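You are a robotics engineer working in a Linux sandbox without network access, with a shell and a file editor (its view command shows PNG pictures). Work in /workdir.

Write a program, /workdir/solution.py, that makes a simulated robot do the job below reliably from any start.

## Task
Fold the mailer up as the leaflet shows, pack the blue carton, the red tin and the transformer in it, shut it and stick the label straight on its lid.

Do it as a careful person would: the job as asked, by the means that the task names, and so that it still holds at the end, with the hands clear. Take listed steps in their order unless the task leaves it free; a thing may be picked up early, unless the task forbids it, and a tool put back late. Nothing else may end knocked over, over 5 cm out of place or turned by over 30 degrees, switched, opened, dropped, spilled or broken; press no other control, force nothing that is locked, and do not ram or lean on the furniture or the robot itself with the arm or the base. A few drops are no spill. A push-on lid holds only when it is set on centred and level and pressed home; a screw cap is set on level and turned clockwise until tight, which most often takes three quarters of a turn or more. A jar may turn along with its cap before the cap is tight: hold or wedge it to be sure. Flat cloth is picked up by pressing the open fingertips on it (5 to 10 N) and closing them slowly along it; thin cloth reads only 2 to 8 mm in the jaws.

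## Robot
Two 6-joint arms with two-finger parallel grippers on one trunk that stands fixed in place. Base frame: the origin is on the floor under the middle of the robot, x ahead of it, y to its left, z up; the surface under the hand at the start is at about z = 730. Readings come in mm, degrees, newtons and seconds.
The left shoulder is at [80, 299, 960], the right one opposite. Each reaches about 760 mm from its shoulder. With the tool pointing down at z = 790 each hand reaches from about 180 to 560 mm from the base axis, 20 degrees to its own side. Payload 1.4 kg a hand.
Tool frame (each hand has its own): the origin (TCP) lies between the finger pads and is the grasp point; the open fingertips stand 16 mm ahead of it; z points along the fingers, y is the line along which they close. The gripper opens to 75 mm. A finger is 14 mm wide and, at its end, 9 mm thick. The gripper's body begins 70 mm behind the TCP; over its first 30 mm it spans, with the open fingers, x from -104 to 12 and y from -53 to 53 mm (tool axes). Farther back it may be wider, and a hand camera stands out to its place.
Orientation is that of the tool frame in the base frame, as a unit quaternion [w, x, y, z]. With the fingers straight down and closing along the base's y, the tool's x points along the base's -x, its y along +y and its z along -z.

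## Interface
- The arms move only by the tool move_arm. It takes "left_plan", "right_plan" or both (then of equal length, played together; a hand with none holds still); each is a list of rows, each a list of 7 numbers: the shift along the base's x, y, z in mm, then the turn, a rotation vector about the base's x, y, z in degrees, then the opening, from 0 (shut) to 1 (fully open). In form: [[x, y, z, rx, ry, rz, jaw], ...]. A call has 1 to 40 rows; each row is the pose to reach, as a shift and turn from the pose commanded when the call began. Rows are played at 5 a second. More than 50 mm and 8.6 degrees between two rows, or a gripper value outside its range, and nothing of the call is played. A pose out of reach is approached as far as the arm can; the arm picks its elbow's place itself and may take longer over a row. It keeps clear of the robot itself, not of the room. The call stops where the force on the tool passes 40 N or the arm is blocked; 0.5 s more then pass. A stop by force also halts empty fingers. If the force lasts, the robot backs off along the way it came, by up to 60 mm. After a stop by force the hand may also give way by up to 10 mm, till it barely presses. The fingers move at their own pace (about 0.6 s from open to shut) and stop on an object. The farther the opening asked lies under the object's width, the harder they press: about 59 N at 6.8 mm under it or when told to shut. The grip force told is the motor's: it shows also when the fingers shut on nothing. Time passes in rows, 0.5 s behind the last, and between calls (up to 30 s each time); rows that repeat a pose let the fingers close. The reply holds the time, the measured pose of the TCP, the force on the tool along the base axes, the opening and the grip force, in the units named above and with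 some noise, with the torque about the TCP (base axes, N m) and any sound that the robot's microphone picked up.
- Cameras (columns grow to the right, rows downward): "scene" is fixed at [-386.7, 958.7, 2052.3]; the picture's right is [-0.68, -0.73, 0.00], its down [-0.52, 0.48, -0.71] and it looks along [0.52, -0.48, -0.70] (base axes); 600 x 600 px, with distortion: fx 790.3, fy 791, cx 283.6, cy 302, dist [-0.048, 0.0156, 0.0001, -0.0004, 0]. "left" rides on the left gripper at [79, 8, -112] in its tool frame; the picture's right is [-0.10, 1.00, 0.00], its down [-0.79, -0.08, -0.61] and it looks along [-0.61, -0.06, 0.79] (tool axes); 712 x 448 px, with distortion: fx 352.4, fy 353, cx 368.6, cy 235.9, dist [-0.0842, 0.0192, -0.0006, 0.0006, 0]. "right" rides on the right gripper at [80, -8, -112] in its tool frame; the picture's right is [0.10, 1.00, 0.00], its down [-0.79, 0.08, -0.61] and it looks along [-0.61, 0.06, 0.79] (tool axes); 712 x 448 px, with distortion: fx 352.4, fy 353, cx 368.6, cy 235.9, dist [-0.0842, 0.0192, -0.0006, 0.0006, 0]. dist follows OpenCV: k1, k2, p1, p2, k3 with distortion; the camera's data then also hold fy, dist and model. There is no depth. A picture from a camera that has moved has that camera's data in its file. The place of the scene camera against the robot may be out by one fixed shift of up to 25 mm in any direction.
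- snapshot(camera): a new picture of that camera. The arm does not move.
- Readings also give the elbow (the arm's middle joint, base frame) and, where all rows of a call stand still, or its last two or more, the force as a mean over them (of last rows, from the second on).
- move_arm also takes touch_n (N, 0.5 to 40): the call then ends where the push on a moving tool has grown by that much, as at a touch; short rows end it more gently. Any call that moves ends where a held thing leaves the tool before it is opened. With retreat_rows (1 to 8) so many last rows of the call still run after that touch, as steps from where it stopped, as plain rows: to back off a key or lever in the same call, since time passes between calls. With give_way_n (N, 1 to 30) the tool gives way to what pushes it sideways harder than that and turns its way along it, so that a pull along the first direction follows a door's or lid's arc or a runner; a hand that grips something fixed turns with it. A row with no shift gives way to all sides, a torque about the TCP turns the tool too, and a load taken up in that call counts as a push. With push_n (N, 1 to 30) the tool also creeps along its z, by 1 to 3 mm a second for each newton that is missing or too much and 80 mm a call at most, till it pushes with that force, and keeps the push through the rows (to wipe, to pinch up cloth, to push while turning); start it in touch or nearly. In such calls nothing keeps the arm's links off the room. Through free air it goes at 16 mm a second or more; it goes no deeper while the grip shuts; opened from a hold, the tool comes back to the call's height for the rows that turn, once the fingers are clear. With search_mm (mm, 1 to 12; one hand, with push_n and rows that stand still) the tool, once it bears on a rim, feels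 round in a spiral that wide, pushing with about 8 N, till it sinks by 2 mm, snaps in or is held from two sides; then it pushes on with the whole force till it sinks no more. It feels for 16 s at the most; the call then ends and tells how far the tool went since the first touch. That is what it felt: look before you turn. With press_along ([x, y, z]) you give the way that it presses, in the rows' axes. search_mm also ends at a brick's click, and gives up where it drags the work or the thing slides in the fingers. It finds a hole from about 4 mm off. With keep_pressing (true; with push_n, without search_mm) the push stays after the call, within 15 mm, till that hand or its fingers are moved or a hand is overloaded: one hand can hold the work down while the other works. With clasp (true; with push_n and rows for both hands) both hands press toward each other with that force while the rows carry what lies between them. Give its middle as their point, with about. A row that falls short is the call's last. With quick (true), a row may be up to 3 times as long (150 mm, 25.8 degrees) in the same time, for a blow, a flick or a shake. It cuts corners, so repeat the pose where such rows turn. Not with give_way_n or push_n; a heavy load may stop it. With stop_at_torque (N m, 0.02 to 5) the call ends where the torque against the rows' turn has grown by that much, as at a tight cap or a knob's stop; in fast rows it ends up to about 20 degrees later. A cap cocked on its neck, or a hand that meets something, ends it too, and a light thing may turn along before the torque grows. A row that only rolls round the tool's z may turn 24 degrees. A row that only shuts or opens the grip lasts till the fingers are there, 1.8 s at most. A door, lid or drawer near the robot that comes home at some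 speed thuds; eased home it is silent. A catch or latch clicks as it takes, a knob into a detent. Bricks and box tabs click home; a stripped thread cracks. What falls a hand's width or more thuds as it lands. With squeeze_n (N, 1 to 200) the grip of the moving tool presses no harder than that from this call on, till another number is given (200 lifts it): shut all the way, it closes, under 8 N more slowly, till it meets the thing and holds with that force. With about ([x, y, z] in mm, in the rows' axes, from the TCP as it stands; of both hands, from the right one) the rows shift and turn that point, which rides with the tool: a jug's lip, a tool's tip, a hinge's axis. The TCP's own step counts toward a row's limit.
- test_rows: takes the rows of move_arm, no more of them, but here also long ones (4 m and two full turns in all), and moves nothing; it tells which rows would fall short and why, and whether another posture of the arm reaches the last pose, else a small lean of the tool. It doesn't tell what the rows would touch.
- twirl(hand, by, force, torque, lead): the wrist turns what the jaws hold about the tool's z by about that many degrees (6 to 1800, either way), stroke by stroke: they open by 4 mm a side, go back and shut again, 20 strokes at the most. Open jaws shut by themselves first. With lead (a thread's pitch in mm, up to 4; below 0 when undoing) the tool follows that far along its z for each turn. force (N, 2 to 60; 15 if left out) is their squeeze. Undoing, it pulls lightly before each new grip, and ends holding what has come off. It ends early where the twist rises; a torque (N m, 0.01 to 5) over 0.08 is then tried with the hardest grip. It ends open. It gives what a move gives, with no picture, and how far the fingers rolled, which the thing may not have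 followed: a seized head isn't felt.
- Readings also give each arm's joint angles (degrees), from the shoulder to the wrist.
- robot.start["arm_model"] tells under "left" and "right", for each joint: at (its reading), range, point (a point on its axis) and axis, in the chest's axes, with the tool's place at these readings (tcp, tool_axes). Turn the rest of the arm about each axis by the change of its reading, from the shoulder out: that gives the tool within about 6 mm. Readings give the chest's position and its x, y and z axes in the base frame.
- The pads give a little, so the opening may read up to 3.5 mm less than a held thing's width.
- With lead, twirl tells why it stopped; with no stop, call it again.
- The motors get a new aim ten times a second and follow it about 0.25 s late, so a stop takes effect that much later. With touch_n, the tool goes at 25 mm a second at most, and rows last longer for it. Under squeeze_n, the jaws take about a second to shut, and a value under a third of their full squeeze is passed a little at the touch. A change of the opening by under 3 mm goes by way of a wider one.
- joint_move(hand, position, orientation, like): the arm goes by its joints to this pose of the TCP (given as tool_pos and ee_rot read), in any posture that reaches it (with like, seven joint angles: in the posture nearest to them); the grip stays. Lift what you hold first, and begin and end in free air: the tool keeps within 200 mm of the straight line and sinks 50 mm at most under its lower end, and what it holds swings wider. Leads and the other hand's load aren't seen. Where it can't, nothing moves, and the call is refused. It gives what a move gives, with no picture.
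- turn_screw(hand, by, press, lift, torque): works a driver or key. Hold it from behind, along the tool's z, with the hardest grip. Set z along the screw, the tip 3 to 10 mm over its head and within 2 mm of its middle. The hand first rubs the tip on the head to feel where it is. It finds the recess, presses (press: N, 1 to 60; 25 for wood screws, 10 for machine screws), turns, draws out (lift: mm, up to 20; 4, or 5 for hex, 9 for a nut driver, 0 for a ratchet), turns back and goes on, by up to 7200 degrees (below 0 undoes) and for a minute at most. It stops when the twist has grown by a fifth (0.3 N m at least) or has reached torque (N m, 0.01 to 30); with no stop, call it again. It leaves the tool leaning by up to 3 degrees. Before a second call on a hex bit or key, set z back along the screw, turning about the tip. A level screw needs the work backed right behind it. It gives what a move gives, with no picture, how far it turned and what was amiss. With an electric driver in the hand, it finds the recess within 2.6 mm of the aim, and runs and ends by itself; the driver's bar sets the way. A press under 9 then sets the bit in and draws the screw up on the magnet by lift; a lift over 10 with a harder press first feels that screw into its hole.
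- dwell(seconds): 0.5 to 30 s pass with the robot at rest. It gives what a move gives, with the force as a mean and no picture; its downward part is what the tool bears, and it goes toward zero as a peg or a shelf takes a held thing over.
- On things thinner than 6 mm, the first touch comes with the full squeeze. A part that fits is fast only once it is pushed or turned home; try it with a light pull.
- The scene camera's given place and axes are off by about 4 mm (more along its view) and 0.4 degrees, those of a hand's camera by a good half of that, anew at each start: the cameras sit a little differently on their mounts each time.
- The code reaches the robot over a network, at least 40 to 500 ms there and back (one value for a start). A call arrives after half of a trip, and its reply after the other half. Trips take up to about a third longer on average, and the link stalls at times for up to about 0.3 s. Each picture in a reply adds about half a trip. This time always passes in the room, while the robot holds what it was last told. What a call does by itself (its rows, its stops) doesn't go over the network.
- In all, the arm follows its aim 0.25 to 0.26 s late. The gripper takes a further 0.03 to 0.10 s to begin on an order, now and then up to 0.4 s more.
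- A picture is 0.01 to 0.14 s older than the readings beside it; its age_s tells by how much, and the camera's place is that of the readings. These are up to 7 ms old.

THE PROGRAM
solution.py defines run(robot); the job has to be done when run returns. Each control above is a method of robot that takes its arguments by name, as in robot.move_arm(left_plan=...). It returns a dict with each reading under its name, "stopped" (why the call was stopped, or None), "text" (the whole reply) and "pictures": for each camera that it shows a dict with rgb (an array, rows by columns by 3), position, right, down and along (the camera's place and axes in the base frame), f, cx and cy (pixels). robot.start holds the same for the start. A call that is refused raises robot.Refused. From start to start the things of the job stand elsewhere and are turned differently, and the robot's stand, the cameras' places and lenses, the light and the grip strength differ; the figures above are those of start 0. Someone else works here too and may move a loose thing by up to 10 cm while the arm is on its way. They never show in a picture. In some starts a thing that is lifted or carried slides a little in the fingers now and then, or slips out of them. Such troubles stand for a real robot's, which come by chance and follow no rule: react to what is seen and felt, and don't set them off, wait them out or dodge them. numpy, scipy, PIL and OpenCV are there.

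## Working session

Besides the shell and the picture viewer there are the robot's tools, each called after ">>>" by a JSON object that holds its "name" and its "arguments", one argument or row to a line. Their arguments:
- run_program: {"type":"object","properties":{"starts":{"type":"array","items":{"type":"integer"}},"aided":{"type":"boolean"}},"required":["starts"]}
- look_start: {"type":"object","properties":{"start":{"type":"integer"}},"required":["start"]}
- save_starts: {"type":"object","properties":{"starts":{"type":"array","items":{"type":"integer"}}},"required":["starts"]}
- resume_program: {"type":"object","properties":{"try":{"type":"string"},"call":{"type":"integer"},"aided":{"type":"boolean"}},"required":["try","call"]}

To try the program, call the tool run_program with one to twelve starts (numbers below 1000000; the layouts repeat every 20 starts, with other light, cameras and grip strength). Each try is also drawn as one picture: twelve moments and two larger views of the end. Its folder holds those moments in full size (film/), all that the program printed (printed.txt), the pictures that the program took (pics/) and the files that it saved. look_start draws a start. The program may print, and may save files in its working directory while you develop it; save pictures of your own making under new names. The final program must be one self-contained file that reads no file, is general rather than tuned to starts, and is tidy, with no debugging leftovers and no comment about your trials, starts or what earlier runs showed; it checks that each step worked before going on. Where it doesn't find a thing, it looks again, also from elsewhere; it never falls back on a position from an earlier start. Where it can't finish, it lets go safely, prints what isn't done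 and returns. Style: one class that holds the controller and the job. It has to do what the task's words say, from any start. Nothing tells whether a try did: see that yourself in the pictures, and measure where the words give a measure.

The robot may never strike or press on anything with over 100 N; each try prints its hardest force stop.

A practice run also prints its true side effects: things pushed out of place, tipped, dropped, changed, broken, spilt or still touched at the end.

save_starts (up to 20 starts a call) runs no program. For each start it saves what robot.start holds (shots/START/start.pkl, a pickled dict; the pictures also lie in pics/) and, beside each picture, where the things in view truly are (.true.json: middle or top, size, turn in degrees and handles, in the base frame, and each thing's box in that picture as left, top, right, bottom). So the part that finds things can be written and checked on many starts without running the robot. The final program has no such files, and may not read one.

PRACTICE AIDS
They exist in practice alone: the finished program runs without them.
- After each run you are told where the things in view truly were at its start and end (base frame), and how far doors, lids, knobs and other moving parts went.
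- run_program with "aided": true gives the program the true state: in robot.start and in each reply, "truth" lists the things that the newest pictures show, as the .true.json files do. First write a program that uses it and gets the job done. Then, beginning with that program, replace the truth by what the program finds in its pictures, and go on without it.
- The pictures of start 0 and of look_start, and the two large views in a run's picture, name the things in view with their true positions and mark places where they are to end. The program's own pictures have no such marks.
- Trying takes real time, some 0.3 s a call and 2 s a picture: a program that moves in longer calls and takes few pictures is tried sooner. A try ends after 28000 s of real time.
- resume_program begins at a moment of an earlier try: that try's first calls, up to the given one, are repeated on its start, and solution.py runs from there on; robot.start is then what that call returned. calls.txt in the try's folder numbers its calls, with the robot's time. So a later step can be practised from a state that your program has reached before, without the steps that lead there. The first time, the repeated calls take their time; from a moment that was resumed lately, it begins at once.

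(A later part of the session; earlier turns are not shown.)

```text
truly, parts that move: mailer right front ear turns from 90 (shut) to 0 (open) degrees: -0 at the start, -15.4 to 162.5 on the way, 89.5 at the end; mailer front wall turns from 90 (shut) to 0 (open) degrees: 0 at the start, 0 to 143.6 on the way, 86 at the end; mailer left front ear turns from 90 (shut) to 0 (open) degrees: -0 at the start, -15.4 to 165.4 on the way, 89.5 at the end; mailer left inner wall turns from 90 (shut) to 0 (open) degrees: -0 at the start, -0 to 111.8 on the way, 87.4 at the end; mailer right outer wall turns from 90 (shut) to 0 (open) degrees: 0 at the start, 0 to 90.5 on the way, 89.5 at the end; mailer left wall top turns from 90 (shut) to 0 (open) degrees: -0 at the start, -0 to 98 on the way, 91.9 at the end; mailer right wall top turns from 90 (shut) to 0 (open) degrees: -0 at the start, -0 to 98.2 on the way, 89.9 at the end; mailer left outer wall turns from 90 (shut) to 0 (open) degrees: 0 at the start, -1 to 90.6 on the way, 89.5 at the end

start 24: the program ran to its end; ended at 967 s after 485 calls; force stops 0; side effects: none; picture: runs/107_start24/film.png
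truly, at the start (base frame, mm): mailer middle [374.0, 165.0, 742.0], turned -90.0 degrees; blue carton middle [579.0, 379.0, 752.0], turned 161.0 degrees; mailer inside top [378.0, 165.0, 744.0], turned -90.0 degrees; red tin middle [667.0, 456.0, 749.0], turned 16.0 degrees; transformer middle [441.0, 494.0, 752.0], turned 135.0 degrees; label middle [542.0, -110.0, 816.0], turned -90.0 degrees; mailer left front ear middle [287.0, 281.0, 742.0], turned to -0.0 degrees (shut 90.0, open 0.0); mailer left wall top middle [374.0, 320.0, 742.0], turned to -0.0 degrees (shut 90.0, open 0.0); mailer left outer wall middle [374.0, 287.0, 742.0], turned to 0.0 degrees (shut 90.0, open 0.0); mailer left inner wall middle [374.0, 352.0, 742.0], turned to -0.0 degrees (shut 90.0, open 0.0); mailer front wall middle [286.0, 165.0, 742.0], turned to 0.0 degrees (shut 90.0, open 0.0); mailer left back ear middle [461.0, 281.0, 742.0], turned to 0.0 degrees (shut 90.0, open 0.0); packing board middle [444.0, 165.0, 735.0], turned -90.0 degrees; mailer back wall middle [462.0, 165.0, 742.0], turned to -0.0 degrees (shut 90.0, open 0.0); mailer right front ear middle [287.0, 49.0, 742.0], turned to -0.0 degrees (shut 90.0, open 0.0); mailer left lid wing middle [550.0, 268.0, 742.0], turned to 0.0 degrees (shut 90.0, open 0.0)
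truly, at the end (base frame, mm): mailer middle [377.0, 164.0, 742.0], turned -84.0 degrees; label middle [377.0, 145.0, 800.0], turned -84.0 degrees; mailer left wall top middle [368.0, 253.0, 800.0], turned to 91.6 degrees (shut 90.0, open 0.0); mailer left front ear middle [333.0, 250.0, 772.0], turned to 89.5 degrees (shut 90.0, open 0.0); mailer left outer wall middle [368.0, 257.0, 772.0], turned to 89.5 degrees (shut 90.0, open 0.0); mailer left lid wing middle [369.0, 245.0, 777.0], turned to 90.3 degrees (shut 90.0, open 0.0); mailer left inner wall middle [369.0, 250.0, 772.0], turned to 87.6 degrees (shut 90.0, open 0.0); mailer lid middle [378.0, 164.0, 798.0], turned to 91.0 degrees (shut 90.0, open 0.0); mailer front wall middle [316.0, 157.0, 771.0], turned to 84.8 degrees (shut 90.0, open 0.0); mailer tuck flap middle [321.0, 158.0, 770.0], turned to 88.5 degrees (shut 90.0, open 0.0); mailer back wall middle [435.0, 169.0, 772.0], turned to 91.3 degrees (shut 90.0, open 0.0); mailer right wall top middle [386.0, 74.0, 801.0], turned to 87.0 degrees (shut 90.0, open 0.0); packing board middle [444.0, 165.0, 735.0], turned -90.0 degrees; mailer right lid wing middle [386.0, 82.0, 777.0], turned to 89.0 degrees (shut 90.0, open 0.0); mailer right front ear middle [351.0, 70.0, 772.0], turned to 89.5 degrees (shut 90.0, open 0.0); mailer right inner wall middle [386.0, 78.0, 772.0], turned to 92.3 degrees (shut 90.0, open 0.0)
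truly, parts that move: mailer left front ear turns from 90 (shut) to 0 (open) degrees: -0 at the start, -8 to 166.8 on the way, 89.5 at the end; mailer left wall top turns from 90 (shut) to 0 (open) degrees: -0 at the start, -0 to 92.4 on the way, 91.6 at the end; mailer left outer wall turns from 90 (shut) to 0 (open) degrees: 0 at the start, -1.2 to 90.5 on the way, 89.5 at the end; mailer left inner wall turns from 90 (shut) to 0 (open) degrees: -0 at the start, -0 to 100.2 on the way, 87.6 at the end; mailer front wall turns from 90 (shut) to 0 (open) degrees: 0 at the start, 0 to 140.1 on the way, 84.8 at the end; mailer left back ear turns from 90 (shut) to 0 (open) degrees: 0 at the start, -1.6 to 160.4 on the way, 89.5 at the end; mailer back wall turns from 90 (shut) to 0 (open) degrees: -0 at the start, -0 to 134.3 on the way, 91.3 at the end; mailer right front ear turns from 90 (shut) to 0 (open) degrees: -0 at the start, -8.2 to 156.6 on the way, 89.5 at the end

start 27: the program ran to its end; ended at 952 s after 506 calls; force stops 0; side effects: none; picture: runs/107_start27/film.png
truly, at the start (base frame, mm): mailer middle [325.0, 71.0, 742.0], turned -90.0 degrees; blue carton middle [372.0, 384.0, 752.0], turned 138.0 degrees; mailer inside top [329.0, 71.0, 744.0], turned -90.0 degrees; red tin middle [474.0, 295.0, 751.0], turned -3.0 degrees; transformer middle [623.0, 374.0, 748.0], turned 20.0 degrees; label middle [494.0, -203.0, 816.0], turned -90.0 degrees; mailer right front ear middle [239.0, -45.0, 742.0], turned to -0.0 degrees (shut 90.0, open 0.0); mailer right outer wall middle [325.0, -51.0, 742.0], turned to 0.0 degrees (shut 90.0, open 0.0); mailer right wall top middle [325.0, -84.0, 742.0], turned to -0.0 degrees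 (shut 90.0, open 0.0); mailer right inner wall middle [325.0, -115.0, 742.0], turned to -0.0 degrees (shut 90.0, open 0.0); mailer front wall middle [237.0, 71.0, 742.0], turned to 0.0 degrees (shut 90.0, open 0.0); mailer right back ear middle [412.0, -45.0, 742.0], turned to 0.0 degrees (shut 90.0, open 0.0); packing board middle [395.0, 71.0, 735.0], turned -90.0 degrees; mailer back wall middle [413.0, 71.0, 742.0], turned to -0.0 degrees (shut 90.0, open 0.0); mailer left inner wall middle [325.0, 258.0, 742.0], turned to -0.0 degrees (shut 90.0, open 0.0); mailer left wall top middle [325.0, 226.0, 742.0], turned to -0.0 degrees (shut 90.0, open 0.0)
truly, at the end (base frame, mm): mailer middle [368.0, 63.0, 742.0], turned -88.0 degrees; label middle [366.0, 48.0, 800.0], turned -88.0 degrees; mailer left wall top middle [364.0, 153.0, 800.0], turned to 92.2 degrees (shut 90.0, open 0.0); mailer left front ear middle [329.0, 152.0, 772.0], turned to 89.5 degrees (shut 90.0, open 0.0); mailer left outer wall middle [364.0, 157.0, 772.0], turned to 89.5 degrees (shut 90.0, open 0.0); mailer left lid wing middle [364.0, 146.0, 777.0], turned to 88.9 degrees (shut 90.0, open 0.0); mailer left inner wall middle [364.0, 150.0, 772.0], turned to 87.1 degrees (shut 90.0, open 0.0); mailer right wall top middle [371.0, -27.0, 801.0], turned to 89.8 degrees (shut 90.0, open 0.0); label feeder middle [532.0, -203.0, 778.0], turned -90.0 degrees; mailer right front ear middle [336.0, -28.0, 772.0], turned to 89.5 degrees (shut 90.0, open 0.0); mailer right outer wall middle [371.0, -30.0, 772.0], turned to 89.5 degrees (shut 90.0, open 0.0); mailer lid middle [368.0, 63.0, 798.0], turned to 91.0 degrees (shut 90.0, open 0.0); mailer right inner wall middle [371.0, -23.0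, 772.0], turned to 89.5 degrees (shut 90.0, open 0.0); mailer right lid wing middle [371.0, -19.0, 777.0], turned to 89.9 degrees (shut 90.0, open 0.0); mailer front wall middle [307.0, 61.0, 771.0], turned to 86.0 degrees (shut 90.0, open 0.0); mailer tuck flap middle [311.0, 61.0, 770.0], turned to 88.5 degrees (shut 90.0, open 0.0)
truly, parts that move: mailer right front ear turns from 90 (shut) to 0 (open) degrees: -0 at the start, -14.8 to 165 on the way, 89.5 at the end; mailer right outer wall turns from 90 (shut) to 0 (open) degrees: 0 at the start, 0 to 90.5 on the way, 89.5 at the end; mailer right wall top turns from 90 (shut) to 0 (open) degrees: -0 at the start, -0 to 98.1 on the way, 89.8 at the end; mailer right inner wall turns from 90 (shut) to 0 (open) degrees: -0 at the start, -0 to 100.1 on the way, 89.5 at the end; mailer front wall turns from 90 (shut) to 0 (open) degrees: 0 at the start, 0 to 143.4 on the way, 86 at the end; mailer right back ear turns from 90 (shut) to 0 (open) degrees: 0 at the start, -0.3 to 159.9 on the way, 89.5 at the end; mailer back wall turns from 90 (shut) to 0 (open) degrees: -0 at the start, -0 to 134.3 on the way, 91.3 at the end; mailer left inner wall turns from 90 (shut) to 0 (open) degrees: -0 at the start, -0 to 108 on the way, 87.1 at the end

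start 28: the program ran to its end; ended at 327 s after 198 calls; force stops 0; side effects: spares box is still touched; picture: runs/107_start28/film.png
truly, at the start (base frame, mm): mailer middle [324.0, 65.0, 742.0], turned -90.0 degrees; blue carton middle [412.0, 354.0, 752.0], turned 91.0 degrees; mailer inside top [328.0, 65.0, 744.0], turned -90.0 degrees; red tin middle [593.0, 236.0, 751.0], turned 111.0 degrees; transformer middle [483.0, 258.0, 752.0], turned -102.0 degrees; label middle [492.0, -210.0, 816.0], turned -90.0 degrees; mailer right front ear middle [237.0, -51.0, 742.0], turned to -0.0 degrees (shut 90.0, open 0.0); mailer right outer wall middle [324.0, -58.0, 742.0], turned to 0.0 degrees (shut 90.0, open 0.0); mailer right wall top middle [324.0, -90.0, 742.0], turned to -0.0 degrees (shut 90.0, open 0.0); mailer right inner wall middle [324.0, -122.0, 742.0], turned to -0.0 degrees (shut 90.0, open 0.0); cable reeler supply drum middle [70.0, 680.0, 1030.0], turned to 0.0 degrees (shut 0.0, open 360.0); mailer front wall middle [236.0, 65.0, 742.0], turned to 0.0 degrees (shut 90.0, open 0.0); mailer right back ear middle [411.0, -51.0, 742.0], turned to 0.0 degrees (shut 90.0, open 0.0); packing board middle [394.0, 65.0, 735.0], turned -90.0 degrees; mailer back wall middle [412.0, 65.0, 742.0], turned to -0.0 degrees (shut 90.0, open 0.0); mailer right lid wing middle [500.0, -39.0, 742.0], turned to 0.0 degrees (shut 90.0, open 0.0)
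truly, at the end (base frame, mm): mailer middle [339.0, 76.0, 742.0], turned -79.0 degrees; blue carton middle [412.0, 354.0, 752.0], turned 91.0 degrees; mailer inside top [343.0, 76.0, 744.0], turned -79.0 degrees; red tin middle [593.0, 236.0, 751.0], turned 111.0 degrees; label middle [492.0, -210.0, 816.0], turned -90.0 degrees; mailer front wall middle [278.0, 64.0, 771.0], turned to 84.3 degrees (shut 90.0, open 0.0); mailer left front ear middle [255.0, 177.0, 770.0], turned to -1.3 degrees (shut 90.0, open 0.0); mailer left outer wall middle [315.0, 196.0, 743.0], turned to 0.2 degrees (shut 90.0, open 0.0); mailer back wall middle [403.0, 89.0, 771.0], turned to 77.0 degrees (shut 90.0, open 0.0); packing board middle [394.0, 65.0, 735.0], turned -90.0 degrees; mailer left wall top middle [308.0, 228.0, 743.0], turned to 0.9 degrees (shut 90.0, open 0.0); mailer left back ear middle [381.0, 202.0, 769.0], turned to -1.3 degrees (shut 90.0, open 0.0); mailer left inner wall middle [302.0, 259.0, 743.0], turned to 0.0 degrees (shut 90.0, open 0.0); mailer lid middle [421.0, 92.0, 855.0], turned to 1.0 degrees (shut 90.0, open 0.0); mailer left lid wing middle [401.0, 193.0, 856.0], turned to 0.6 degrees (shut 90.0, open 0.0); mailer right front ear middle [300.0, -50.0, 770.0], turned to -1.5 degrees (shut 90.0, open 0.0)
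truly, parts that move: mailer right front ear turns from 90 (shut) to 0 (open) degrees: -0 at the start, -14.8 to -0 on the way, -1.5 at the end; mailer right outer wall turns from 90 (shut) to 0 (open) degrees: 0 at the start, 0 to 0.2 on the way, 0.1 at the end; mailer right wall top turns from 90 (shut) to 0 (open) degrees: -0 at the start, -0 to -0 on the way, -0 at the end; mailer right inner wall turns from 90 (shut) to 0 (open) degrees: -0 at the start, -0 to -0 on the way, 0 at the end; cable reeler supply drum turns from 0 (shut) to 360 (open) degrees: 0 at the start, 0 to 0 on the way, 0 at the end; mailer front wall turns from 90 (shut) to 0 (open) degrees: 0 at the start, 0 to 143.4 on the way, 84.3 at the end; mailer right back ear turns from 90 (shut) to 0 (open) degrees: 0 at the start, -0.8 to 29.2 on the way, 29.2 at the end; mailer back wall turns from 90 (shut) to 0 (open) degrees: -0 at the start, -0 to 134.7 on the way, 77 at the end

start 29: the program ran to its end; ended at 936 s after 475 calls; force stops 0; side effects: none; picture: runs/107_start29/film.png
truly, at the start (base frame, mm): mailer middle [324.0, 65.0, 742.0], turned -90.0 degrees; blue carton middle [545.0, 303.0, 752.0], turned 91.0 degrees; mailer inside top [328.0, 65.0, 744.0], turned -90.0 degrees; red tin middle [370.0, 329.0, 751.0], turned -144.0 degrees; transformer middle [545.0, 369.0, 752.0], turned 177.0 degrees; label middle [492.0, -210.0, 816.0], turned -90.0 degrees; mailer right front ear middle [237.0, -51.0, 742.0], turned to -0.0 degrees (shut 90.0, open 0.0); mailer right outer wall middle [324.0, -58.0, 742.0], turned to 0.0 degrees (shut 90.0, open 0.0); mailer front wall middle [236.0, 65.0, 742.0], turned to 0.0 degrees (shut 90.0, open 0.0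); mailer right wall top middle [324.0, -90.0, 742.0], turned to -0.0 degrees (shut 90.0, open 0.0); mailer right inner wall middle [324.0, -122.0, 742.0], turned to -0.0 degrees (shut 90.0, open 0.0); mailer right back ear middle [411.0, -51.0, 742.0], turned to 0.0 degrees (shut 90.0, open 0.0); packing board middle [394.0, 65.0, 735.0], turned -90.0 degrees; mailer left inner wall middle [324.0, 252.0, 742.0], turned to -0.0 degrees (shut 90.0, open 0.0); mailer back wall middle [412.0, 65.0, 742.0], turned to -0.0 degrees (shut 90.0, open 0.0); mailer left wall top middle [324.0, 220.0, 742.0], turned to -0.0 degrees (shut 90.0, open 0.0)
truly, at the end (base frame, mm): mailer middle [360.0, 61.0, 742.0], turned -84.0 degrees; label middle [361.0, 46.0, 800.0], turned -85.0 degrees; mailer left wall top middle [351.0, 151.0, 800.0], turned to 92.3 degrees (shut 90.0, open 0.0); mailer left front ear middle [316.0, 147.0, 772.0], turned to 89.5 degrees (shut 90.0, open 0.0); mailer left outer wall middle [351.0, 154.0, 772.0], turned to 89.5 degrees (shut 90.0, open 0.0); mailer left lid wing middle [352.0, 142.0, 777.0], turned to 90.5 degrees (shut 90.0, open 0.0); mailer left inner wall middle [351.0, 147.0, 772.0], turned to 87.0 degrees (shut 90.0, open 0.0); mailer right wall top middle [369.0, -29.0, 801.0], turned to 89.7 degrees (shut 90.0, open 0.0); mailer right front ear middle [334.0, -32.0, 772.0], turned to 89.5 degrees (shut 90.0, open 0.0); label feeder middle [530.0, -210.0, 778.0], turned -90.0 degrees; mailer right outer wall middle [369.0, -32.0, 772.0], turned to 89.5 degrees (shut 90.0, open 0.0); mailer right inner wall middle [369.0, -25.0, 772.0], turned to 89.6 degrees (shut 90.0, open 0.0); mailer right lid wing middle [368.0, -21.0, 777.0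], turned to 90.4 degrees (shut 90.0, open 0.0); mailer lid middle [360.0, 61.0, 798.0], turned to 91.0 degrees (shut 90.0, open 0.0); cable reeler supply drum middle [70.0, 680.0, 1030.0], turned to 0.0 degrees (shut 0.0, open 360.0); mailer front wall middle [299.0, 55.0, 771.0], turned to 85.8 degrees (shut 90.0, open 0.0)
truly, parts that move: mailer right front ear turns from 90 (shut) to 0 (open) degrees: -0 at the start, -14.4 to 162.4 on the way, 89.5 at the end; mailer right outer wall turns from 90 (shut) to 0 (open) degrees: 0 at the start, 0 to 90.5 on the way, 89.5 at the end; mailer front wall turns from 90 (shut) to 0 (open) degrees: 0 at the start, 0 to 143.2 on the way, 85.8 at the end; mailer right wall top turns from 90 (shut) to 0 (open) degrees: -0 at the start, -0 to 98.6 on the way, 89.7 at the end; mailer right inner wall turns from 90 (shut) to 0 (open) degrees: -0 at the start, -0 to 108 on the way, 89.6 at the end; mailer right back ear turns from 90 (shut) to 0 (open) degrees: 0 at the start, -0.8 to 155.4 on the way, 89.5 at the end; mailer left inner wall turns from 90 (shut) to 0 (open) degrees: -0 at the start, -0 to 105.9 on the way, 87 at the end; mailer back wall turns from 90 (shut) to 0 (open) degrees: -0 at the start, -0 to 134.8 on the way, 91.3 at the end

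start 33: the program ran to its end; ended at 963 s after 484 calls; force stops 0; side effects: none; picture: runs/107_start33/film.png
truly, at the start (base frame, mm): mailer middle [374.0, 115.0, 742.0], turned -90.0 degrees; blue carton middle [670.0, 416.0, 749.0], turned -171.0 degrees; mailer inside top [378.0, 115.0, 744.0], turned -90.0 degrees; red tin middle [514.0, 347.0, 751.0], turned 151.0 degrees; transformer middle [449.0, 460.0, 752.0], turned 172.0 degrees; label middle [542.0, -160.0, 816.0], turned -90.0 degrees; mailer left inner wall middle [374.0, 302.0, 742.0], turned to -0.0 degrees (shut 90.0, open 0.0); mailer right front ear middle [287.0, -1.0, 742.0], turned to -0.0 degrees (shut 90.0, open 0.0); mailer left wall top middle [374.0, 270.0, 742.0], turned to -0.0 degrees (shut 90.0, open 0.0); mailer left front ear middle [287.0, 231.0, 742.0], turned to -0.0 degrees (shut 90.0, open 0.0); mailer right outer wall middle [374.0, -8.0, 742.0], turned to 0.0 degrees (shut 90.0, open 0.0); mailer left outer wall middle [374.0, 238.0, 742.0], turned to 0.0 degrees (shut 90.0, open 0.0); mailer right wall top middle [374.0, -40.0, 742.0], turned to -0.0 degrees (shut 90.0, open 0.0); mailer right inner wall middle [374.0, -72.0, 742.0], turned to -0.0 degrees (shut 90.0, open 0.0); mailer front wall middle [286.0, 115.0, 742.0], turned to 0.0 degrees (shut 90.0, open 0.0); mailer left back ear middle [461.0, 231.0, 742.0], turned to 0.0 degrees (shut 90.0, open 0.0)
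truly, at the end (base frame, mm): mailer middle [387.0, 116.0, 742.0], turned -85.0 degrees; label middle [386.0, 97.0, 800.0], turned -85.0 degrees; mailer left wall top middle [379.0, 206.0, 800.0], turned to 92.4 degrees (shut 90.0, open 0.0); mailer left outer wall middle [378.0, 209.0, 772.0], turned to 89.5 degrees (shut 90.0, open 0.0); mailer left lid wing middle [379.0, 197.0, 777.0], turned to 90.8 degrees (shut 90.0, open 0.0); mailer left inner wall middle [379.0, 202.0, 772.0], turned to 86.9 degrees (shut 90.0, open 0.0); mailer lid middle [387.0, 116.0, 798.0], turned to 91.0 degrees (shut 90.0, open 0.0); mailer front wall middle [326.0, 111.0, 771.0], turned to 85.7 degrees (shut 90.0, open 0.0); mailer tuck flap middle [331.0, 111.0, 770.0], turned to 88.5 degrees (shut 90.0, open 0.0); mailer back wall middle [445.0, 121.0, 772.0], turned to 91.3 degrees (shut 90.0, open 0.0); packing board middle [444.0, 115.0, 735.0], turned -90.0 degrees; mailer right wall top middle [395.0, 26.0, 801.0], turned to 88.5 degrees (shut 90.0, open 0.0); label feeder middle [580.0, -160.0, 778.0], turned -90.0 degrees; mailer right front ear middle [360.0, 23.0, 772.0], turned to 89.5 degrees (shut 90.0, open 0.0); cable reeler supply drum middle [120.0, 730.0, 1030.0], turned to 0.0 degrees (shut 0.0, open 360.0); mailer right outer wall middle [395.0, 23.0, 772.0], turned to 89.5 degrees (shut 90.0, open 0.0)
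truly, parts that move: mailer left inner wall turns from 90 (shut) to 0 (open) degrees: -0 at the start, -0 to 110.6 on the way, 86.9 at the end; mailer right front ear turns from 90 (shut) to 0 (open) degrees: -0 at the start, -12.4 to 161.6 on the way, 89.5 at the end; mailer left wall top turns from 90 (shut) to 0 (open) degrees: -0 at the start, -0 to 94 on the way, 92.4 at the end; mailer left front ear turns from 90 (shut) to 0 (open) degrees: -0 at the start, -12.4 to 165.2 on the way, 89.5 at the end; mailer right outer wall turns from 90 (shut) to 0 (open) degrees: 0 at the start, 0 to 90.5 on the way, 89.5 at the end; mailer left outer wall turns from 90 (shut) to 0 (open) degrees: 0 at the start, -1.2 to 90.5 on the way, 89.5 at the end; mailer right wall top turns from 90 (shut) to 0 (open) degrees: -0 at the start, -0 to 97.7 on the way, 88.5 at the end; mailer right inner wall turns from 90 (shut) to 0 (open) degrees: -0 at the start, -0 to 112.5 on the way, 90.8 at the end

start 37: the program ran to its end; ended at 1004 s after 476 calls; force stops 0; side effects: none; picture: runs/107_start37/film.png
truly, at the start (base frame, mm): mailer middle [324.0, 165.0, 742.0], turned -90.0 degrees; blue carton middle [514.0, 473.0, 752.0], turned 150.0 degrees; mailer inside top [328.0, 165.0, 744.0], turned -90.0 degrees; red tin middle [600.0, 426.0, 751.0], turned 117.0 degrees; transformer middle [370.0, 425.0, 752.0], turned 119.0 degrees; label middle [492.0, -110.0, 816.0], turned -90.0 degrees; mailer left inner wall middle [324.0, 352.0, 742.0], turned to -0.0 degrees (shut 90.0, open 0.0); mailer right front ear middle [237.0, 49.0, 742.0], turned to -0.0 degrees (shut 90.0, open 0.0); mailer left wall top middle [324.0, 320.0, 742.0],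 turned to -0.0 degrees (shut 90.0, open 0.0); mailer right outer wall middle [324.0, 42.0, 742.0], turned to 0.0 degrees (shut 90.0, open 0.0); mailer right wall top middle [324.0, 10.0, 742.0], turned to -0.0 degrees (shut 90.0, open 0.0); mailer left front ear middle [237.0, 281.0, 742.0], turned to -0.0 degrees (shut 90.0, open 0.0); mailer right inner wall middle [324.0, -22.0, 742.0], turned to -0.0 degrees (shut 90.0, open 0.0); mailer left outer wall middle [324.0, 287.0, 742.0], turned to 0.0 degrees (shut 90.0, open 0.0); mailer front wall middle [236.0, 165.0, 742.0], turned to 0.0 degrees (shut 90.0, open 0.0); mailer right back ear middle [411.0, 49.0, 742.0], turned to 0.0 degrees (shut 90.0, open 0.0)
truly, at the end (base frame, mm): mailer middle [362.0, 163.0, 742.0], turned -87.0 degrees; label middle [362.0, 146.0, 800.0], turned -86.0 degrees; mailer left wall top middle [357.0, 253.0, 800.0], turned to 92.0 degrees (shut 90.0, open 0.0); mailer left outer wall middle [357.0, 256.0, 772.0], turned to 89.5 degrees (shut 90.0, open 0.0); mailer left lid wing middle [357.0, 245.0, 777.0], turned to 89.0 degrees (shut 90.0, open 0.0); mailer left inner wall middle [357.0, 249.0, 772.0], turned to 87.3 degrees (shut 90.0, open 0.0); mailer lid middle [362.0, 163.0, 798.0], turned to 91.0 degrees (shut 90.0, open 0.0); mailer front wall middle [301.0, 159.0, 771.0], turned to 85.9 degrees (shut 90.0, open 0.0); mailer tuck flap middle [306.0, 160.0, 770.0], turned to 88.5 degrees (shut 90.0, open 0.0); mailer back wall middle [420.0, 166.0, 772.0], turned to 91.3 degrees (shut 90.0, open 0.0); packing board middle [394.0, 165.0, 735.0], turned -90.0 degrees; mailer right wall top middle [367.0, 73.0, 801.0], turned to 88.7 degrees (shut 90.0, open 0.0);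 mailer right lid wing middle [367.0, 81.0, 777.0], turned to 88.9 degrees (shut 90.0, open 0.0); mailer right front ear middle [332.0, 71.0, 772.0], turned to 89.5 degrees (shut 90.0, open 0.0); mailer right inner wall middle [367.0, 77.0, 772.0], turned to 90.6 degrees (shut 90.0, open 0.0); mailer right outer wall middle [367.0, 70.0, 772.0], turned to 89.5 degrees (shut 90.0, open 0.0)
truly, parts that move: mailer left inner wall turns from 90 (shut) to 0 (open) degrees: -0 at the start, -0 to 110 on the way, 87.3 at the end; mailer right front ear turns from 90 (shut) to 0 (open) degrees: -0 at the start, -10.7 to 162 on the way, 89.5 at the end; mailer left wall top turns from 90 (shut) to 0 (open) degrees: -0 at the start, -0 to 97.7 on the way, 92 at the end; mailer right outer wall turns from 90 (shut) to 0 (open) degrees: 0 at the start, 0 to 90.5 on the way, 89.5 at the end; mailer right wall top turns from 90 (shut) to 0 (open) degrees: -0 at the start, -0 to 98.8 on the way, 88.7 at the end; mailer left front ear turns from 90 (shut) to 0 (open) degrees: -0 at the start, -10.7 to 167.8 on the way, 89.5 at the end; mailer right inner wall turns from 90 (shut) to 0 (open) degrees: -0 at the start, -0 to 111.6 on the way, 90.6 at the end; mailer left outer wall turns from 90 (shut) to 0 (open) degrees: 0 at the start, -1.2 to 90.5 on the way, 89.5 at the end

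start 39: the program ran to its end; ended at 974 s after 460 calls; force stops 0; side effects: none; picture: runs/107_start39/film.png
truly, at the start (base frame, mm): mailer middle [372.0, 172.0, 742.0], turned -90.0 degrees; blue carton middle [612.0, 353.0, 752.0], turned -47.0 degrees; mailer inside top [376.0, 172.0, 744.0], turned -90.0 degrees; red tin middle [491.0, 373.0, 751.0], turned 141.0 degrees; transformer middle [393.0, 452.0, 752.0], turned 134.0 degrees; label middle [539.0, -104.0, 816.0], turned -90.0 degrees; mailer right front ear middle [285.0, 56.0, 742.0], turned to -0.0 degrees (shut 90.0, open 0.0); mailer right inner wall middle [371.0, -15.0, 742.0], turned to -0.0 degrees (shut 90.0, open 0.0); mailer right wall top middle [371.0, 17.0, 742.0], turned to -0.0 degrees (shut 90.0, open 0.0); mailer right outer wall middle [371.0, 49.0, 742.0], turned to 0.0 degrees (shut 90.0, open 0.0); mailer left front ear middle [285.0, 288.0, 742.0], turned to -0.0 degrees (shut 90.0, open 0.0); mailer front wall middle [284.0, 172.0, 742.0], turned to 0.0 degrees (shut 90.0, open 0.0); mailer left inner wall middle [372.0, 358.0, 742.0], turned to -0.0 degrees (shut 90.0, open 0.0); mailer left wall top middle [372.0, 326.0, 742.0], turned to -0.0 degrees (shut 90.0, open 0.0); mailer right back ear middle [458.0, 55.0, 742.0], turned to 0.0 degrees (shut 90.0, open 0.0); mailer left outer wall middle [372.0, 294.0, 742.0], turned to 0.0 degrees (shut 90.0, open 0.0)
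truly, at the end (base frame, mm): mailer middle [382.0, 171.0, 742.0], turned -84.0 degrees; label middle [377.0, 150.0, 800.0], turned -84.0 degrees; mailer left wall top middle [373.0, 261.0, 800.0], turned to 93.1 degrees (shut 90.0, open 0.0); mailer left outer wall middle [373.0, 265.0, 772.0], turned to 89.5 degrees (shut 90.0, open 0.0); mailer left lid wing middle [374.0, 253.0, 777.0], turned to 90.5 degrees (shut 90.0, open 0.0); mailer lid middle [382.0, 171.0, 798.0], turned to 91.0 degrees (shut 90.0, open 0.0); mailer front wall middle [321.0, 166.0, 771.0], turned to 86.2 degrees (shut 90.0, open 0.0); mailer tuck flap middle [326.0, 166.0, 770.0], turned to 88.5 degrees (shut 90.0, open 0.0); mailer back wall middle [440.0, 177.0, 772.0], turned to 91.3 degrees (shut 90.0, open 0.0); mailer right wall top middle [391.0, 82.0, 801.0], turned to 84.6 degrees (shut 90.0, open 0.0); packing board middle [442.0, 171.0, 735.0], turned -90.0 degrees; mailer right lid wing middle [390.0, 89.0, 777.0], turned to 89.0 degrees (shut 90.0, open 0.0); mailer right front ear middle [356.0, 78.0, 772.0], turned to 89.5 degrees (shut 90.0, open 0.0); mailer right inner wall middle [390.0, 85.0, 773.0], turned to 94.6 degrees (shut 90.0, open 0.0); mailer right outer wall middle [391.0, 78.0, 772.0], turned to 89.5 degrees (shut 90.0, open 0.0); label feeder middle [577.0, -104.0, 778.0], turned -90.0 degrees
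truly, parts that move: mailer right front ear turns from 90 (shut) to 0 (open) degrees: -0 at the start, -16.5 to 160.2 on the way, 89.5 at the end; mailer right inner wall turns from 90 (shut) to 0 (open) degrees: -0 at the start, -0 to 104.9 on the way, 94.6 at the end; mailer right wall top turns from 90 (shut) to 0 (open) degrees: -0 at the start, -0 to 98.7 on the way, 84.6 at the end; mailer right outer wall turns from 90 (shut) to 0 (open) degrees: 0 at the start, 0 to 90.5 on the way, 89.5 at the end; mailer left front ear turns from 90 (shut) to 0 (open) degrees: -0 at the start, -16.5 to 163.4 on the way, 89.5 at the end; mailer front wall turns from 90 (shut) to 0 (open) degrees: 0 at the start, 0 to 143.9 on the way, 86.2 at the end; mailer left inner wall turns from 90 (shut) to 0 (open) degrees: -0 at the start, -0 to 103.2 on the way, 86.2 at the end; mailer left wall top turns from 90 (shut) to 0 (open) degrees: -0 at the start, -0 to 98.2 on the way, 93.1 at the end

start 26: the program ran to its end; ended at 999 s after 504 calls; force stops 0; side effects: none; picture: runs/107_start26/film.png
truly, at the start (base frame, mm): mailer middle [316.0, 60.0, 742.0], turned -90.0 degrees; blue carton middle [512.0, 385.0, 752.0], turned -6.0 degrees; mailer inside top [320.0, 60.0, 744.0], turned -90.0 degrees; red tin middle [590.0, 329.0, 751.0], turned -90.0 degrees; transformer middle [587.0, 255.0, 752.0], turned -58.0 degrees; label middle [486.0, -214.0, 816.0], turned -90.0 degrees; mailer right front ear middle [230.0, -56.0, 742.0], turned to -0.0 degrees (shut 90.0, open 0.0); mailer left inner wall middle [315.0, 247.0, 742.0], turned to 0.0 degrees (shut 90.0, open 0.0); mailer right outer wall middle [317.0, -62.0, 742.0], turned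 to 0.0 degrees (shut 90.0, open 0.0); mailer right wall top middle [317.0, -94.0, 742.0], turned to -0.0 degrees (shut 90.0, open 0.0); mailer left wall top middle [315.0, 215.0, 742.0], turned to -0.0 degrees (shut 90.0, open 0.0); mailer right inner wall middle [317.0, -126.0, 742.0], turned to -0.0 degrees (shut 90.0, open 0.0); mailer left outer wall middle [315.0, 183.0, 742.0], turned to -0.0 degrees (shut 90.0, open 0.0); mailer front wall middle [228.0, 60.0, 742.0], turned to 0.0 degrees (shut 90.0, open 0.0); mailer left back ear middle [402.0, 177.0, 742.0], turned to 0.0 degrees (shut 90.0, open 0.0); mailer right back ear middle [403.0, -55.0, 742.0], turned to 0.0 degrees (shut 90.0, open 0.0)
truly, at the end (base frame, mm): mailer middle [340.0, 53.0, 742.0], turned -85.0 degrees; label middle [339.0, 39.0, 800.0], turned -86.0 degrees; mailer left wall top middle [332.0, 143.0, 800.0], turned to 92.2 degrees (shut 90.0, open 0.0); mailer left outer wall middle [332.0, 146.0, 772.0], turned to 89.5 degrees (shut 90.0, open 0.0); mailer left lid wing middle [333.0, 135.0, 777.0], turned to 89.7 degrees (shut 90.0, open 0.0); mailer left inner wall middle [333.0, 139.0, 772.0], turned to 87.1 degrees (shut 90.0, open 0.0); mailer right wall top middle [347.0, -37.0, 801.0], turned to 88.8 degrees (shut 90.0, open 0.0); mailer right front ear middle [312.0, -39.0, 772.0], turned to 89.5 degrees (shut 90.0, open 0.0); mailer right outer wall middle [347.0, -40.0, 772.0], turned to 89.5 degrees (shut 90.0, open 0.0); label feeder middle [524.0, -213.0, 778.0], turned -90.0 degrees; mailer right inner wall middle [346.0, -33.0, 772.0], turned to 90.5 degrees (shut 90.0, open 0.0); mailer right lid wing middle [346.0, -29.0, 777.0], turned to 89.9 degrees (shut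 90.0, open 0.0); mailer lid middle [340.0, 53.0, 798.0], turned to 91.0 degrees (shut 90.0, open 0.0); mailer front wall middle [279.0, 48.0, 771.0], turned to 86.2 degrees (shut 90.0, open 0.0); mailer tuck flap middle [283.0, 49.0, 770.0], turned to 88.5 degrees (shut 90.0, open 0.0); mailer back wall middle [398.0, 58.0, 772.0], turned to 91.3 degrees (shut 90.0, open 0.0)
truly, parts that move: mailer right front ear turns from 90 (shut) to 0 (open) degrees: -0 at the start, -17.4 to 164 on the way, 89.5 at the end; mailer left inner wall turns from 90 (shut) to 0 (open) degrees: 0 at the start, 0 to 110 on the way, 87.1 at the end; mailer right outer wall turns from 90 (shut) to 0 (open) degrees: 0 at the start, 0 to 90.5 on the way, 89.5 at the end; mailer right wall top turns from 90 (shut) to 0 (open) degrees: -0 at the start, -0 to 98.2 on the way, 88.8 at the end; mailer left wall top turns from 90 (shut) to 0 (open) degrees: -0 at the start, -0 to 98.5 on the way, 92.2 at the end; mailer right inner wall turns from 90 (shut) to 0 (open) degrees: -0 at the start, -0 to 111.5 on the way, 90.5 at the end; mailer left outer wall turns from 90 (shut) to 0 (open) degrees: -0 at the start, -0.6 to 90.5 on the way, 89.5 at the end; mailer front wall turns from 90 (shut) to 0 (open) degrees: 0 at the start, 0 to 144.2 on the way, 86.2 at the end

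start 36: the program ran to its end; ended at 1056 s after 489 calls; force stops 0; side effects: none; picture: runs/107_start36/film.png
truly, at the start (base frame, mm): mailer middle [329.0, 50.0, 742.0], turned -90.0 degrees; blue carton middle [479.0, 251.0, 752.0], turned 97.0 degrees; mailer inside top [333.0, 50.0, 744.0], turned -90.0 degrees; red tin middle [593.0, 385.0, 751.0], turned -98.0 degrees; transformer middle [447.0, 359.0, 752.0], turned -27.0 degrees; label middle [495.0, -226.0, 816.0], turned -90.0 degrees; mailer right front ear middle [241.0, -65.0, 742.0], turned to -0.0 degrees (shut 90.0, open 0.0); mailer right outer wall middle [328.0, -72.0, 742.0], turned to 0.0 degrees (shut 90.0, open 0.0); mailer right wall top middle [328.0, -105.0, 742.0], turned to -0.0 degrees (shut 90.0, open 0.0); cable reeler supply drum middle [70.0, 680.0, 1030.0], turned to 0.0 degrees (shut 0.0, open 360.0); mailer right inner wall middle [327.0, -136.0, 742.0], turned to -0.0 degrees (shut 90.0, open 0.0); mailer front wall middle [241.0, 51.0, 742.0], turned to 0.0 degrees (shut 90.0, open 0.0); mailer right back ear middle [415.0, -66.0, 742.0], turned to 0.0 degrees (shut 90.0, open 0.0); packing board middle [399.0, 50.0, 735.0], turned -90.0 degrees; mailer back wall middle [417.0, 50.0, 742.0], turned to -0.0 degrees (shut 90.0, open 0.0); mailer left front ear middle [243.0, 167.0, 742.0], turned to -0.0 degrees (shut 90.0, open 0.0)
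truly, at the end (base frame, mm): mailer middle [364.0, 42.0, 742.0], turned -85.0 degrees; label middle [363.0, 28.0, 800.0], turned -85.0 degrees; mailer left wall top middle [356.0, 132.0, 800.0], turned to 92.1 degrees (shut 90.0, open 0.0); mailer left outer wall middle [356.0, 135.0, 772.0], turned to 89.5 degrees (shut 90.0, open 0.0); mailer right wall top middle [372.0, -48.0, 801.0], turned to 89.0 degrees (shut 90.0, open 0.0); mailer left lid wing middle [357.0, 124.0, 777.0], turned to 89.9 degrees (shut 90.0, open 0.0); mailer left inner wall middle [357.0, 128.0, 772.0], turned to 87.2 degrees (shut 90.0, open 0.0); mailer right front ear middle [338.0, -51.0, 772.0], turned to 89.5 degrees (shut 90.0, open 0.0); mailer right outer wall middle [373.0, -51.0, 772.0], turned to 89.5 degrees (shut 90.0, open 0.0); label feeder middle [533.0, -226.0, 778.0], turned -90.0 degrees; mailer right inner wall middle [372.0, -44.0, 772.0], turned to 90.3 degrees (shut 90.0, open 0.0); mailer right lid wing middle [371.0, -39.0, 777.0], turned to 90.7 degrees (shut 90.0, open 0.0); mailer lid middle [364.0, 42.0, 798.0], turned to 91.0 degrees (shut 90.0, open 0.0); cable reeler crank middle [506.0, 680.0, 1042.0], turned to 0.0 degrees (shut 0.0, open 360.0); mailer front wall middle [304.0, 37.0, 771.0], turned to 86.4 degrees (shut 90.0, open 0.0); mailer tuck flap middle [308.0, 37.0, 770.0], turned to 88.5 degrees (shut 90.0, open 0.0)
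truly, parts that move: mailer right front ear turns from 90 (shut) to 0 (open) degrees: -0 at the start, -19 to 164.4 on the way, 89.5 at the end; mailer right outer wall turns from 90 (shut) to 0 (open) degrees: 0 at the start, 0 to 90.5 on the way, 89.5 at the end; mailer right wall top turns from 90 (shut) to 0 (open) degrees: -0 at the start, -0 to 98.5 on the way, 89 at the end; cable reeler supply drum turns from 0 (shut) to 360 (open) degrees: 0 at the start, 0 to 0 on the way, 0 at the end; mailer right inner wall turns from 90 (shut) to 0 (open) degrees: -0 at the start, -0 to 111.2 on the way, 90.3 at the end; mailer front wall turns from 90 (shut) to 0 (open) degrees: 0 at the start, 0 to 144.9 on the way, 86.4 at the end; mailer right back ear turns from 90 (shut) to 0 (open) degrees: 0 at the start, -0.9 to 154 on the way, 89.5 at the end; mailer back wall turns from 90 (shut) to 0 (open) degrees: -0 at the start, -0 to 134.8 on the way, 91.3 at the end
```

```bash
cd /workdir; grep 'FAILED\|DONE' runs/107_start*/log.txt; grep -v "look l\|look r" runs/107_start28/log.txt | tail -90
```

```text
runs/107_start20/log.txt:DONE clock 973.9
runs/107_start21/log.txt:DONE clock 1010.2
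runs/107_start23/log.txt:DONE clock 1025.8
runs/107_start24/log.txt:DONE clock 967.0
runs/107_start26/log.txt:DONE clock 998.7
runs/107_start27/log.txt:DONE clock 952.2
runs/107_start28/log.txt:FAILED Failed('the right back ear did not stay in') secure_ear:1088 < fold_right_ears:1226 < work:1796 < main:1821 < run:1800
runs/107_start29/log.txt:DONE clock 935.8
runs/107_start33/log.txt:DONE clock 962.5
runs/107_start36/log.txt:DONE clock 1055.6
runs/107_start37/log.txt:DONE clock 1004.0
runs/107_start39/log.txt:DONE clock 973.4
== step 0 finding the mailer call 0 clock 0 real 0
#1 calibrate:3 M(324,65,742) y0 t0 l e(-1,0,1) F(-2,-1,-2) w74.6 r e(0,0,1) F(2,0,-0) w75.1
  fit 14 [0.8 0.8 1.1 0.8 1.  0.4 0.6 0.5 0.6 0.7 0.7 0.8 0.9 0.7] [-0.8 -0.2 -2.7] [ 3.   0.9 -0.1]
  unsteady study_blank:13 3
  fit 22 [0.8 0.8 1.1 0.8 1.  0.4 0.6 0.5 0.6 0.7 0.7 0.8 1.2 1.4 0.8 0.8 0.5 0.5 0.6 0.7 0.9 0.7] [-0.8 -0.2 -2.7] [ 0.5  0.4 -5.3]
  calibrated [315.6  64.2  -0.1] offs [-8.4 -0.8 -0.1]
== step 1 the front wall call 94 clock 111 real 242
#95 make_room:9 l e(-1,-1,-0) F(0,0,1) w0.0 r e(-1,-1,-2) F(-0,0,1) w0.1
#96 feel_board:2 l e(0,-1,0) F(-0,0,1) w0.0
#97 feel_board:4 l e(-0,-1,-1) F(1,-1,5) w0.0
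#98 feel_board:2 r e(-1,-0,-2) F(-0,1,2) w0.1
#99 feel_board:4 r e(-0,0,-1) F(0,-0,2) w0.1
#100 feel_board:4 r e(-0,0,-2) F(1,-0,3) w0.1
#101 feel_board:4 r e(-0,1,-3) F(-1,-1,9) w0.1
#102 make_room:11 M(347,64,743) y-1 t0 l e(-0,-1,1) F(1,-1,-2) w0.0 r e(0,-1,0) F(0,-0,-1) w0.1
#103 locate:3 l e(1,-1,1) F(-2,-1,-0) w74.3 r e(-1,1,2) F(-1,0,-1) w74.5
  located [338.2  63.3  -1.2] err [-0.5  0.1 -0.1] n 444 
#110 hold_down:8 l e(1,-2,1) F(-1,1,19) w0.0
#111 lift_floor:15 r e(-1,0,-2) F(-1,-0,2) w74.5
#112 feel_board:2 r e(-0,0,-2) F(1,-0,2) w74.5
#113 feel_board:4 r e(-0,0,-1) F(0,0,2) w74.5
#114 feel_board:4 r e(-0,0,-1) F(-1,-3,3) w74.5
#115 feel_board:4 r e(0,0,-2) F(-1,-4,7) w74.5
#116 lift_floor:17 M(349,63,757) y-1 t14 F=4.8 B=14.1 oL=1.2 r e(-5,2,1) F(-4,2,-1) w74.9
#117 lift_floor:22 M(347,63,744) y-1 t2 F=1.3 B=1.5 r e(-0,-0,-3) F(-1,-3,5) w74.5
#118 lift_floor:23 M(350,63,759) y-1 t16 F=3.6 B=16.3 r e(-3,2,1) F(-6,1,-2) w75.1
#119 lift_floor:24 M(404,62,801) y0 t86 B=85.7 r e(-2,-2,-4) F(-3,-2,0) w74.8
#120 lift_floor:25 M(404,61,801) y0 t86
#121 lift_floor:26 M(376,62,793) y0 t57 F=1.9 B=57.1 r e(-4,-0,-4) F(1,1,2) w74.8
#122 lift_floor:27 M(371,62,789) y0 t52 B=51.8 r e(-0,1,0) F(1,0,0) w18.6
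#123 lift_floor:28 M(371,61,789) y0 t52 r e(0,0,-0) F(1,2,2) w2.2
#124 raise_front:6 M(371,62,789) y0 t52 eFR=-4.5 l e(-2,1,0) F(1,1,-0) w0.0
#125 raise_front:13 M(338,65,743) y-1 t0 F=117 B=40.5 r e(-8,-4,-2) F(-1,-2,4) w2.2
#126 raise_front:15 M(339,65,742) y-1 t0 F=141 eFL=-8.8 eFR=-9.1 oL=0.1 r e(1,3,2) F(-4,1,12) w15.6
#127 raise_front:16 F=143 eFL=-14.8 eFR=-14.8
#128 raise_front:17 M(344,66,742) y-2 t0 F=78.3 eFL=-1.4 eFR=-1.9 r e(1,0,0) F(2,3,-2) w16.4
#129 raise_front:19 M(337,67,743) y-1 t0 F=87.9 B=39.3 eFR=-4.3 r e(-1,-1,-1) F(1,1,-0) w2.1
== step 2 the back wall call 130 clock 188 real 624
#132 raise_back:2 M(337,66,743) y-1 t0 tran(483,249,752 y-102 t1) l e(-2,-2,-3) F(1,5,5) w55.6
#133 raise_back:4 M(335,67,743) y-1 t0 B=80.1 l e(1,-0,1) F(2,2,-1) w2.2
#134 raise_back:7 M(335,66,743) y-1 t0 F=84.8 r e(1,1,0) F(-4,0,-1) w0.0
#135 raise_back:9 M(333,65,743) y-2 t0 B=120 eBL=2 l e(1,1,-1) F(-0,1,2) w2.7
#136 raise_back:11 M(331,65,743) y-2 t0 B=134 eBL=0.8 tL=1.1 l e(0,1,-1) F(2,0,8) w13.2
#137 raise_back:12 M(330,65,742) y-1 t0
#138 raise_back:13 M(325,65,742) y2 t0 B=74.7 eBL=-1.4 l e(-1,0,-1) F(-2,-1,0) w30.2
#139 locate:3 eFR=-1.6 l e(-0,-1,1) F(2,-1,-1) w74.6 r e(1,1,-0) F(2,1,1) w74.9
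  located [316.1  64.8   1.6] err [-0.6  0.6 -0.3] n 332 front 85 back 74 lid 2
== step 3 the right ears call 146 clock 235 real 850
#147 hold_down:8 l e(2,-2,-0) F(-3,0,27) w0.1
#148 fold_ear:15 r e(0,-0,-1) F(2,0,-0) w70.2
#149 fold_ear:17 M(330,69,742) y5 t0 B=76.9 wR=-1.1 eBR=26.5 r e(-5,-1,-4) F(0,0,0) w0.2
#150 fold_ear:21 r e(0,1,1) F(1,1,-3) w0.2
#151 secure_ear:5 r e(1,-1,-0) F(-1,-1,-1) w75.2
  support -0.36 against {'right back ear': 5}
#155 leave_floor:2 l e(-0,-2,2) F(0,-0,-2) w0.1
#156 locate:3 l e(1,-2,1) F(-1,-1,-2) w75.0 r e(0,-1,-0) F(-1,-1,-0) w75.2
  located [321.5  69.    5.3] err [-0.2  0.8  0.4] n 340 front 85 back 76 lid 2 right back ear 27
#163 hold_down:8 l e(2,-2,-0) F(-2,1,28) w0.0
#164 fold_ear:15 r e(0,1,1) F(2,0,-2) w70.2
#165 fold_ear:17 M(334,72,742) y8 t0 lid=0.9 eBR=28.4 r e(-5,-2,-5) F(-2,-1,1) w0.2
#166 fold_ear:21 r e(1,0,1) F(-0,-0,-3) w0.2
#167 secure_ear:5 r e(0,0,0) F(-2,-0,-2) w75.0
  support -0.17 against {'right back ear': 5}
#171 leave_floor:2 l e(-1,-1,1) F(1,-1,-0) w0.0
#172 locate:3 l e(0,-2,1) F(-1,-0,-1) w74.8 r e(0,-0,-0) F(1,-1,-0) w75.0
  located [325.8  71.6   8. ] err [0.2 0.4 0.1] n 356 front 85 back 77 lid 1 right back ear 28
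#179 hold_down:8 l e(2,-3,-0) F(-2,1,27) w0.0
#180 fold_ear:15 r e(0,1,1) F(4,0,-2) w70.2
#181 fold_ear:17 M(339,76,742) y11 t0 r e(-5,-1,-5) F(-0,0,0) w0.0
#182 fold_ear:21 r e(1,0,3) F(-0,1,-2) w0.0
#183 secure_ear:5 r e(0,-1,1) F(1,0,-1) w75.3
  support -0.22 against {'right back ear': 5}
#187 leave_floor:2 l e(-0,-1,2) F(-0,0,-2) w0.0
#188 locate:3 l e(0,-1,2) F(-2,-1,-0) w74.8 r e(0,-1,0) F(1,-1,-0) w75.3
  located [330.2  75.5  11.1] err [-0.4  0.3  0.2] n 354 front 85 back 77 lid 1 right back ear 29
#195 hold_down:8 l e(2,-2,-0) F(-2,2,28) w0.1
FAILED Failed('the right back ear did not stay in') secure_ear:1088 < fold_right_ears:1226 < work:1796 < main:1821 < run:1800
real 1016 s
```

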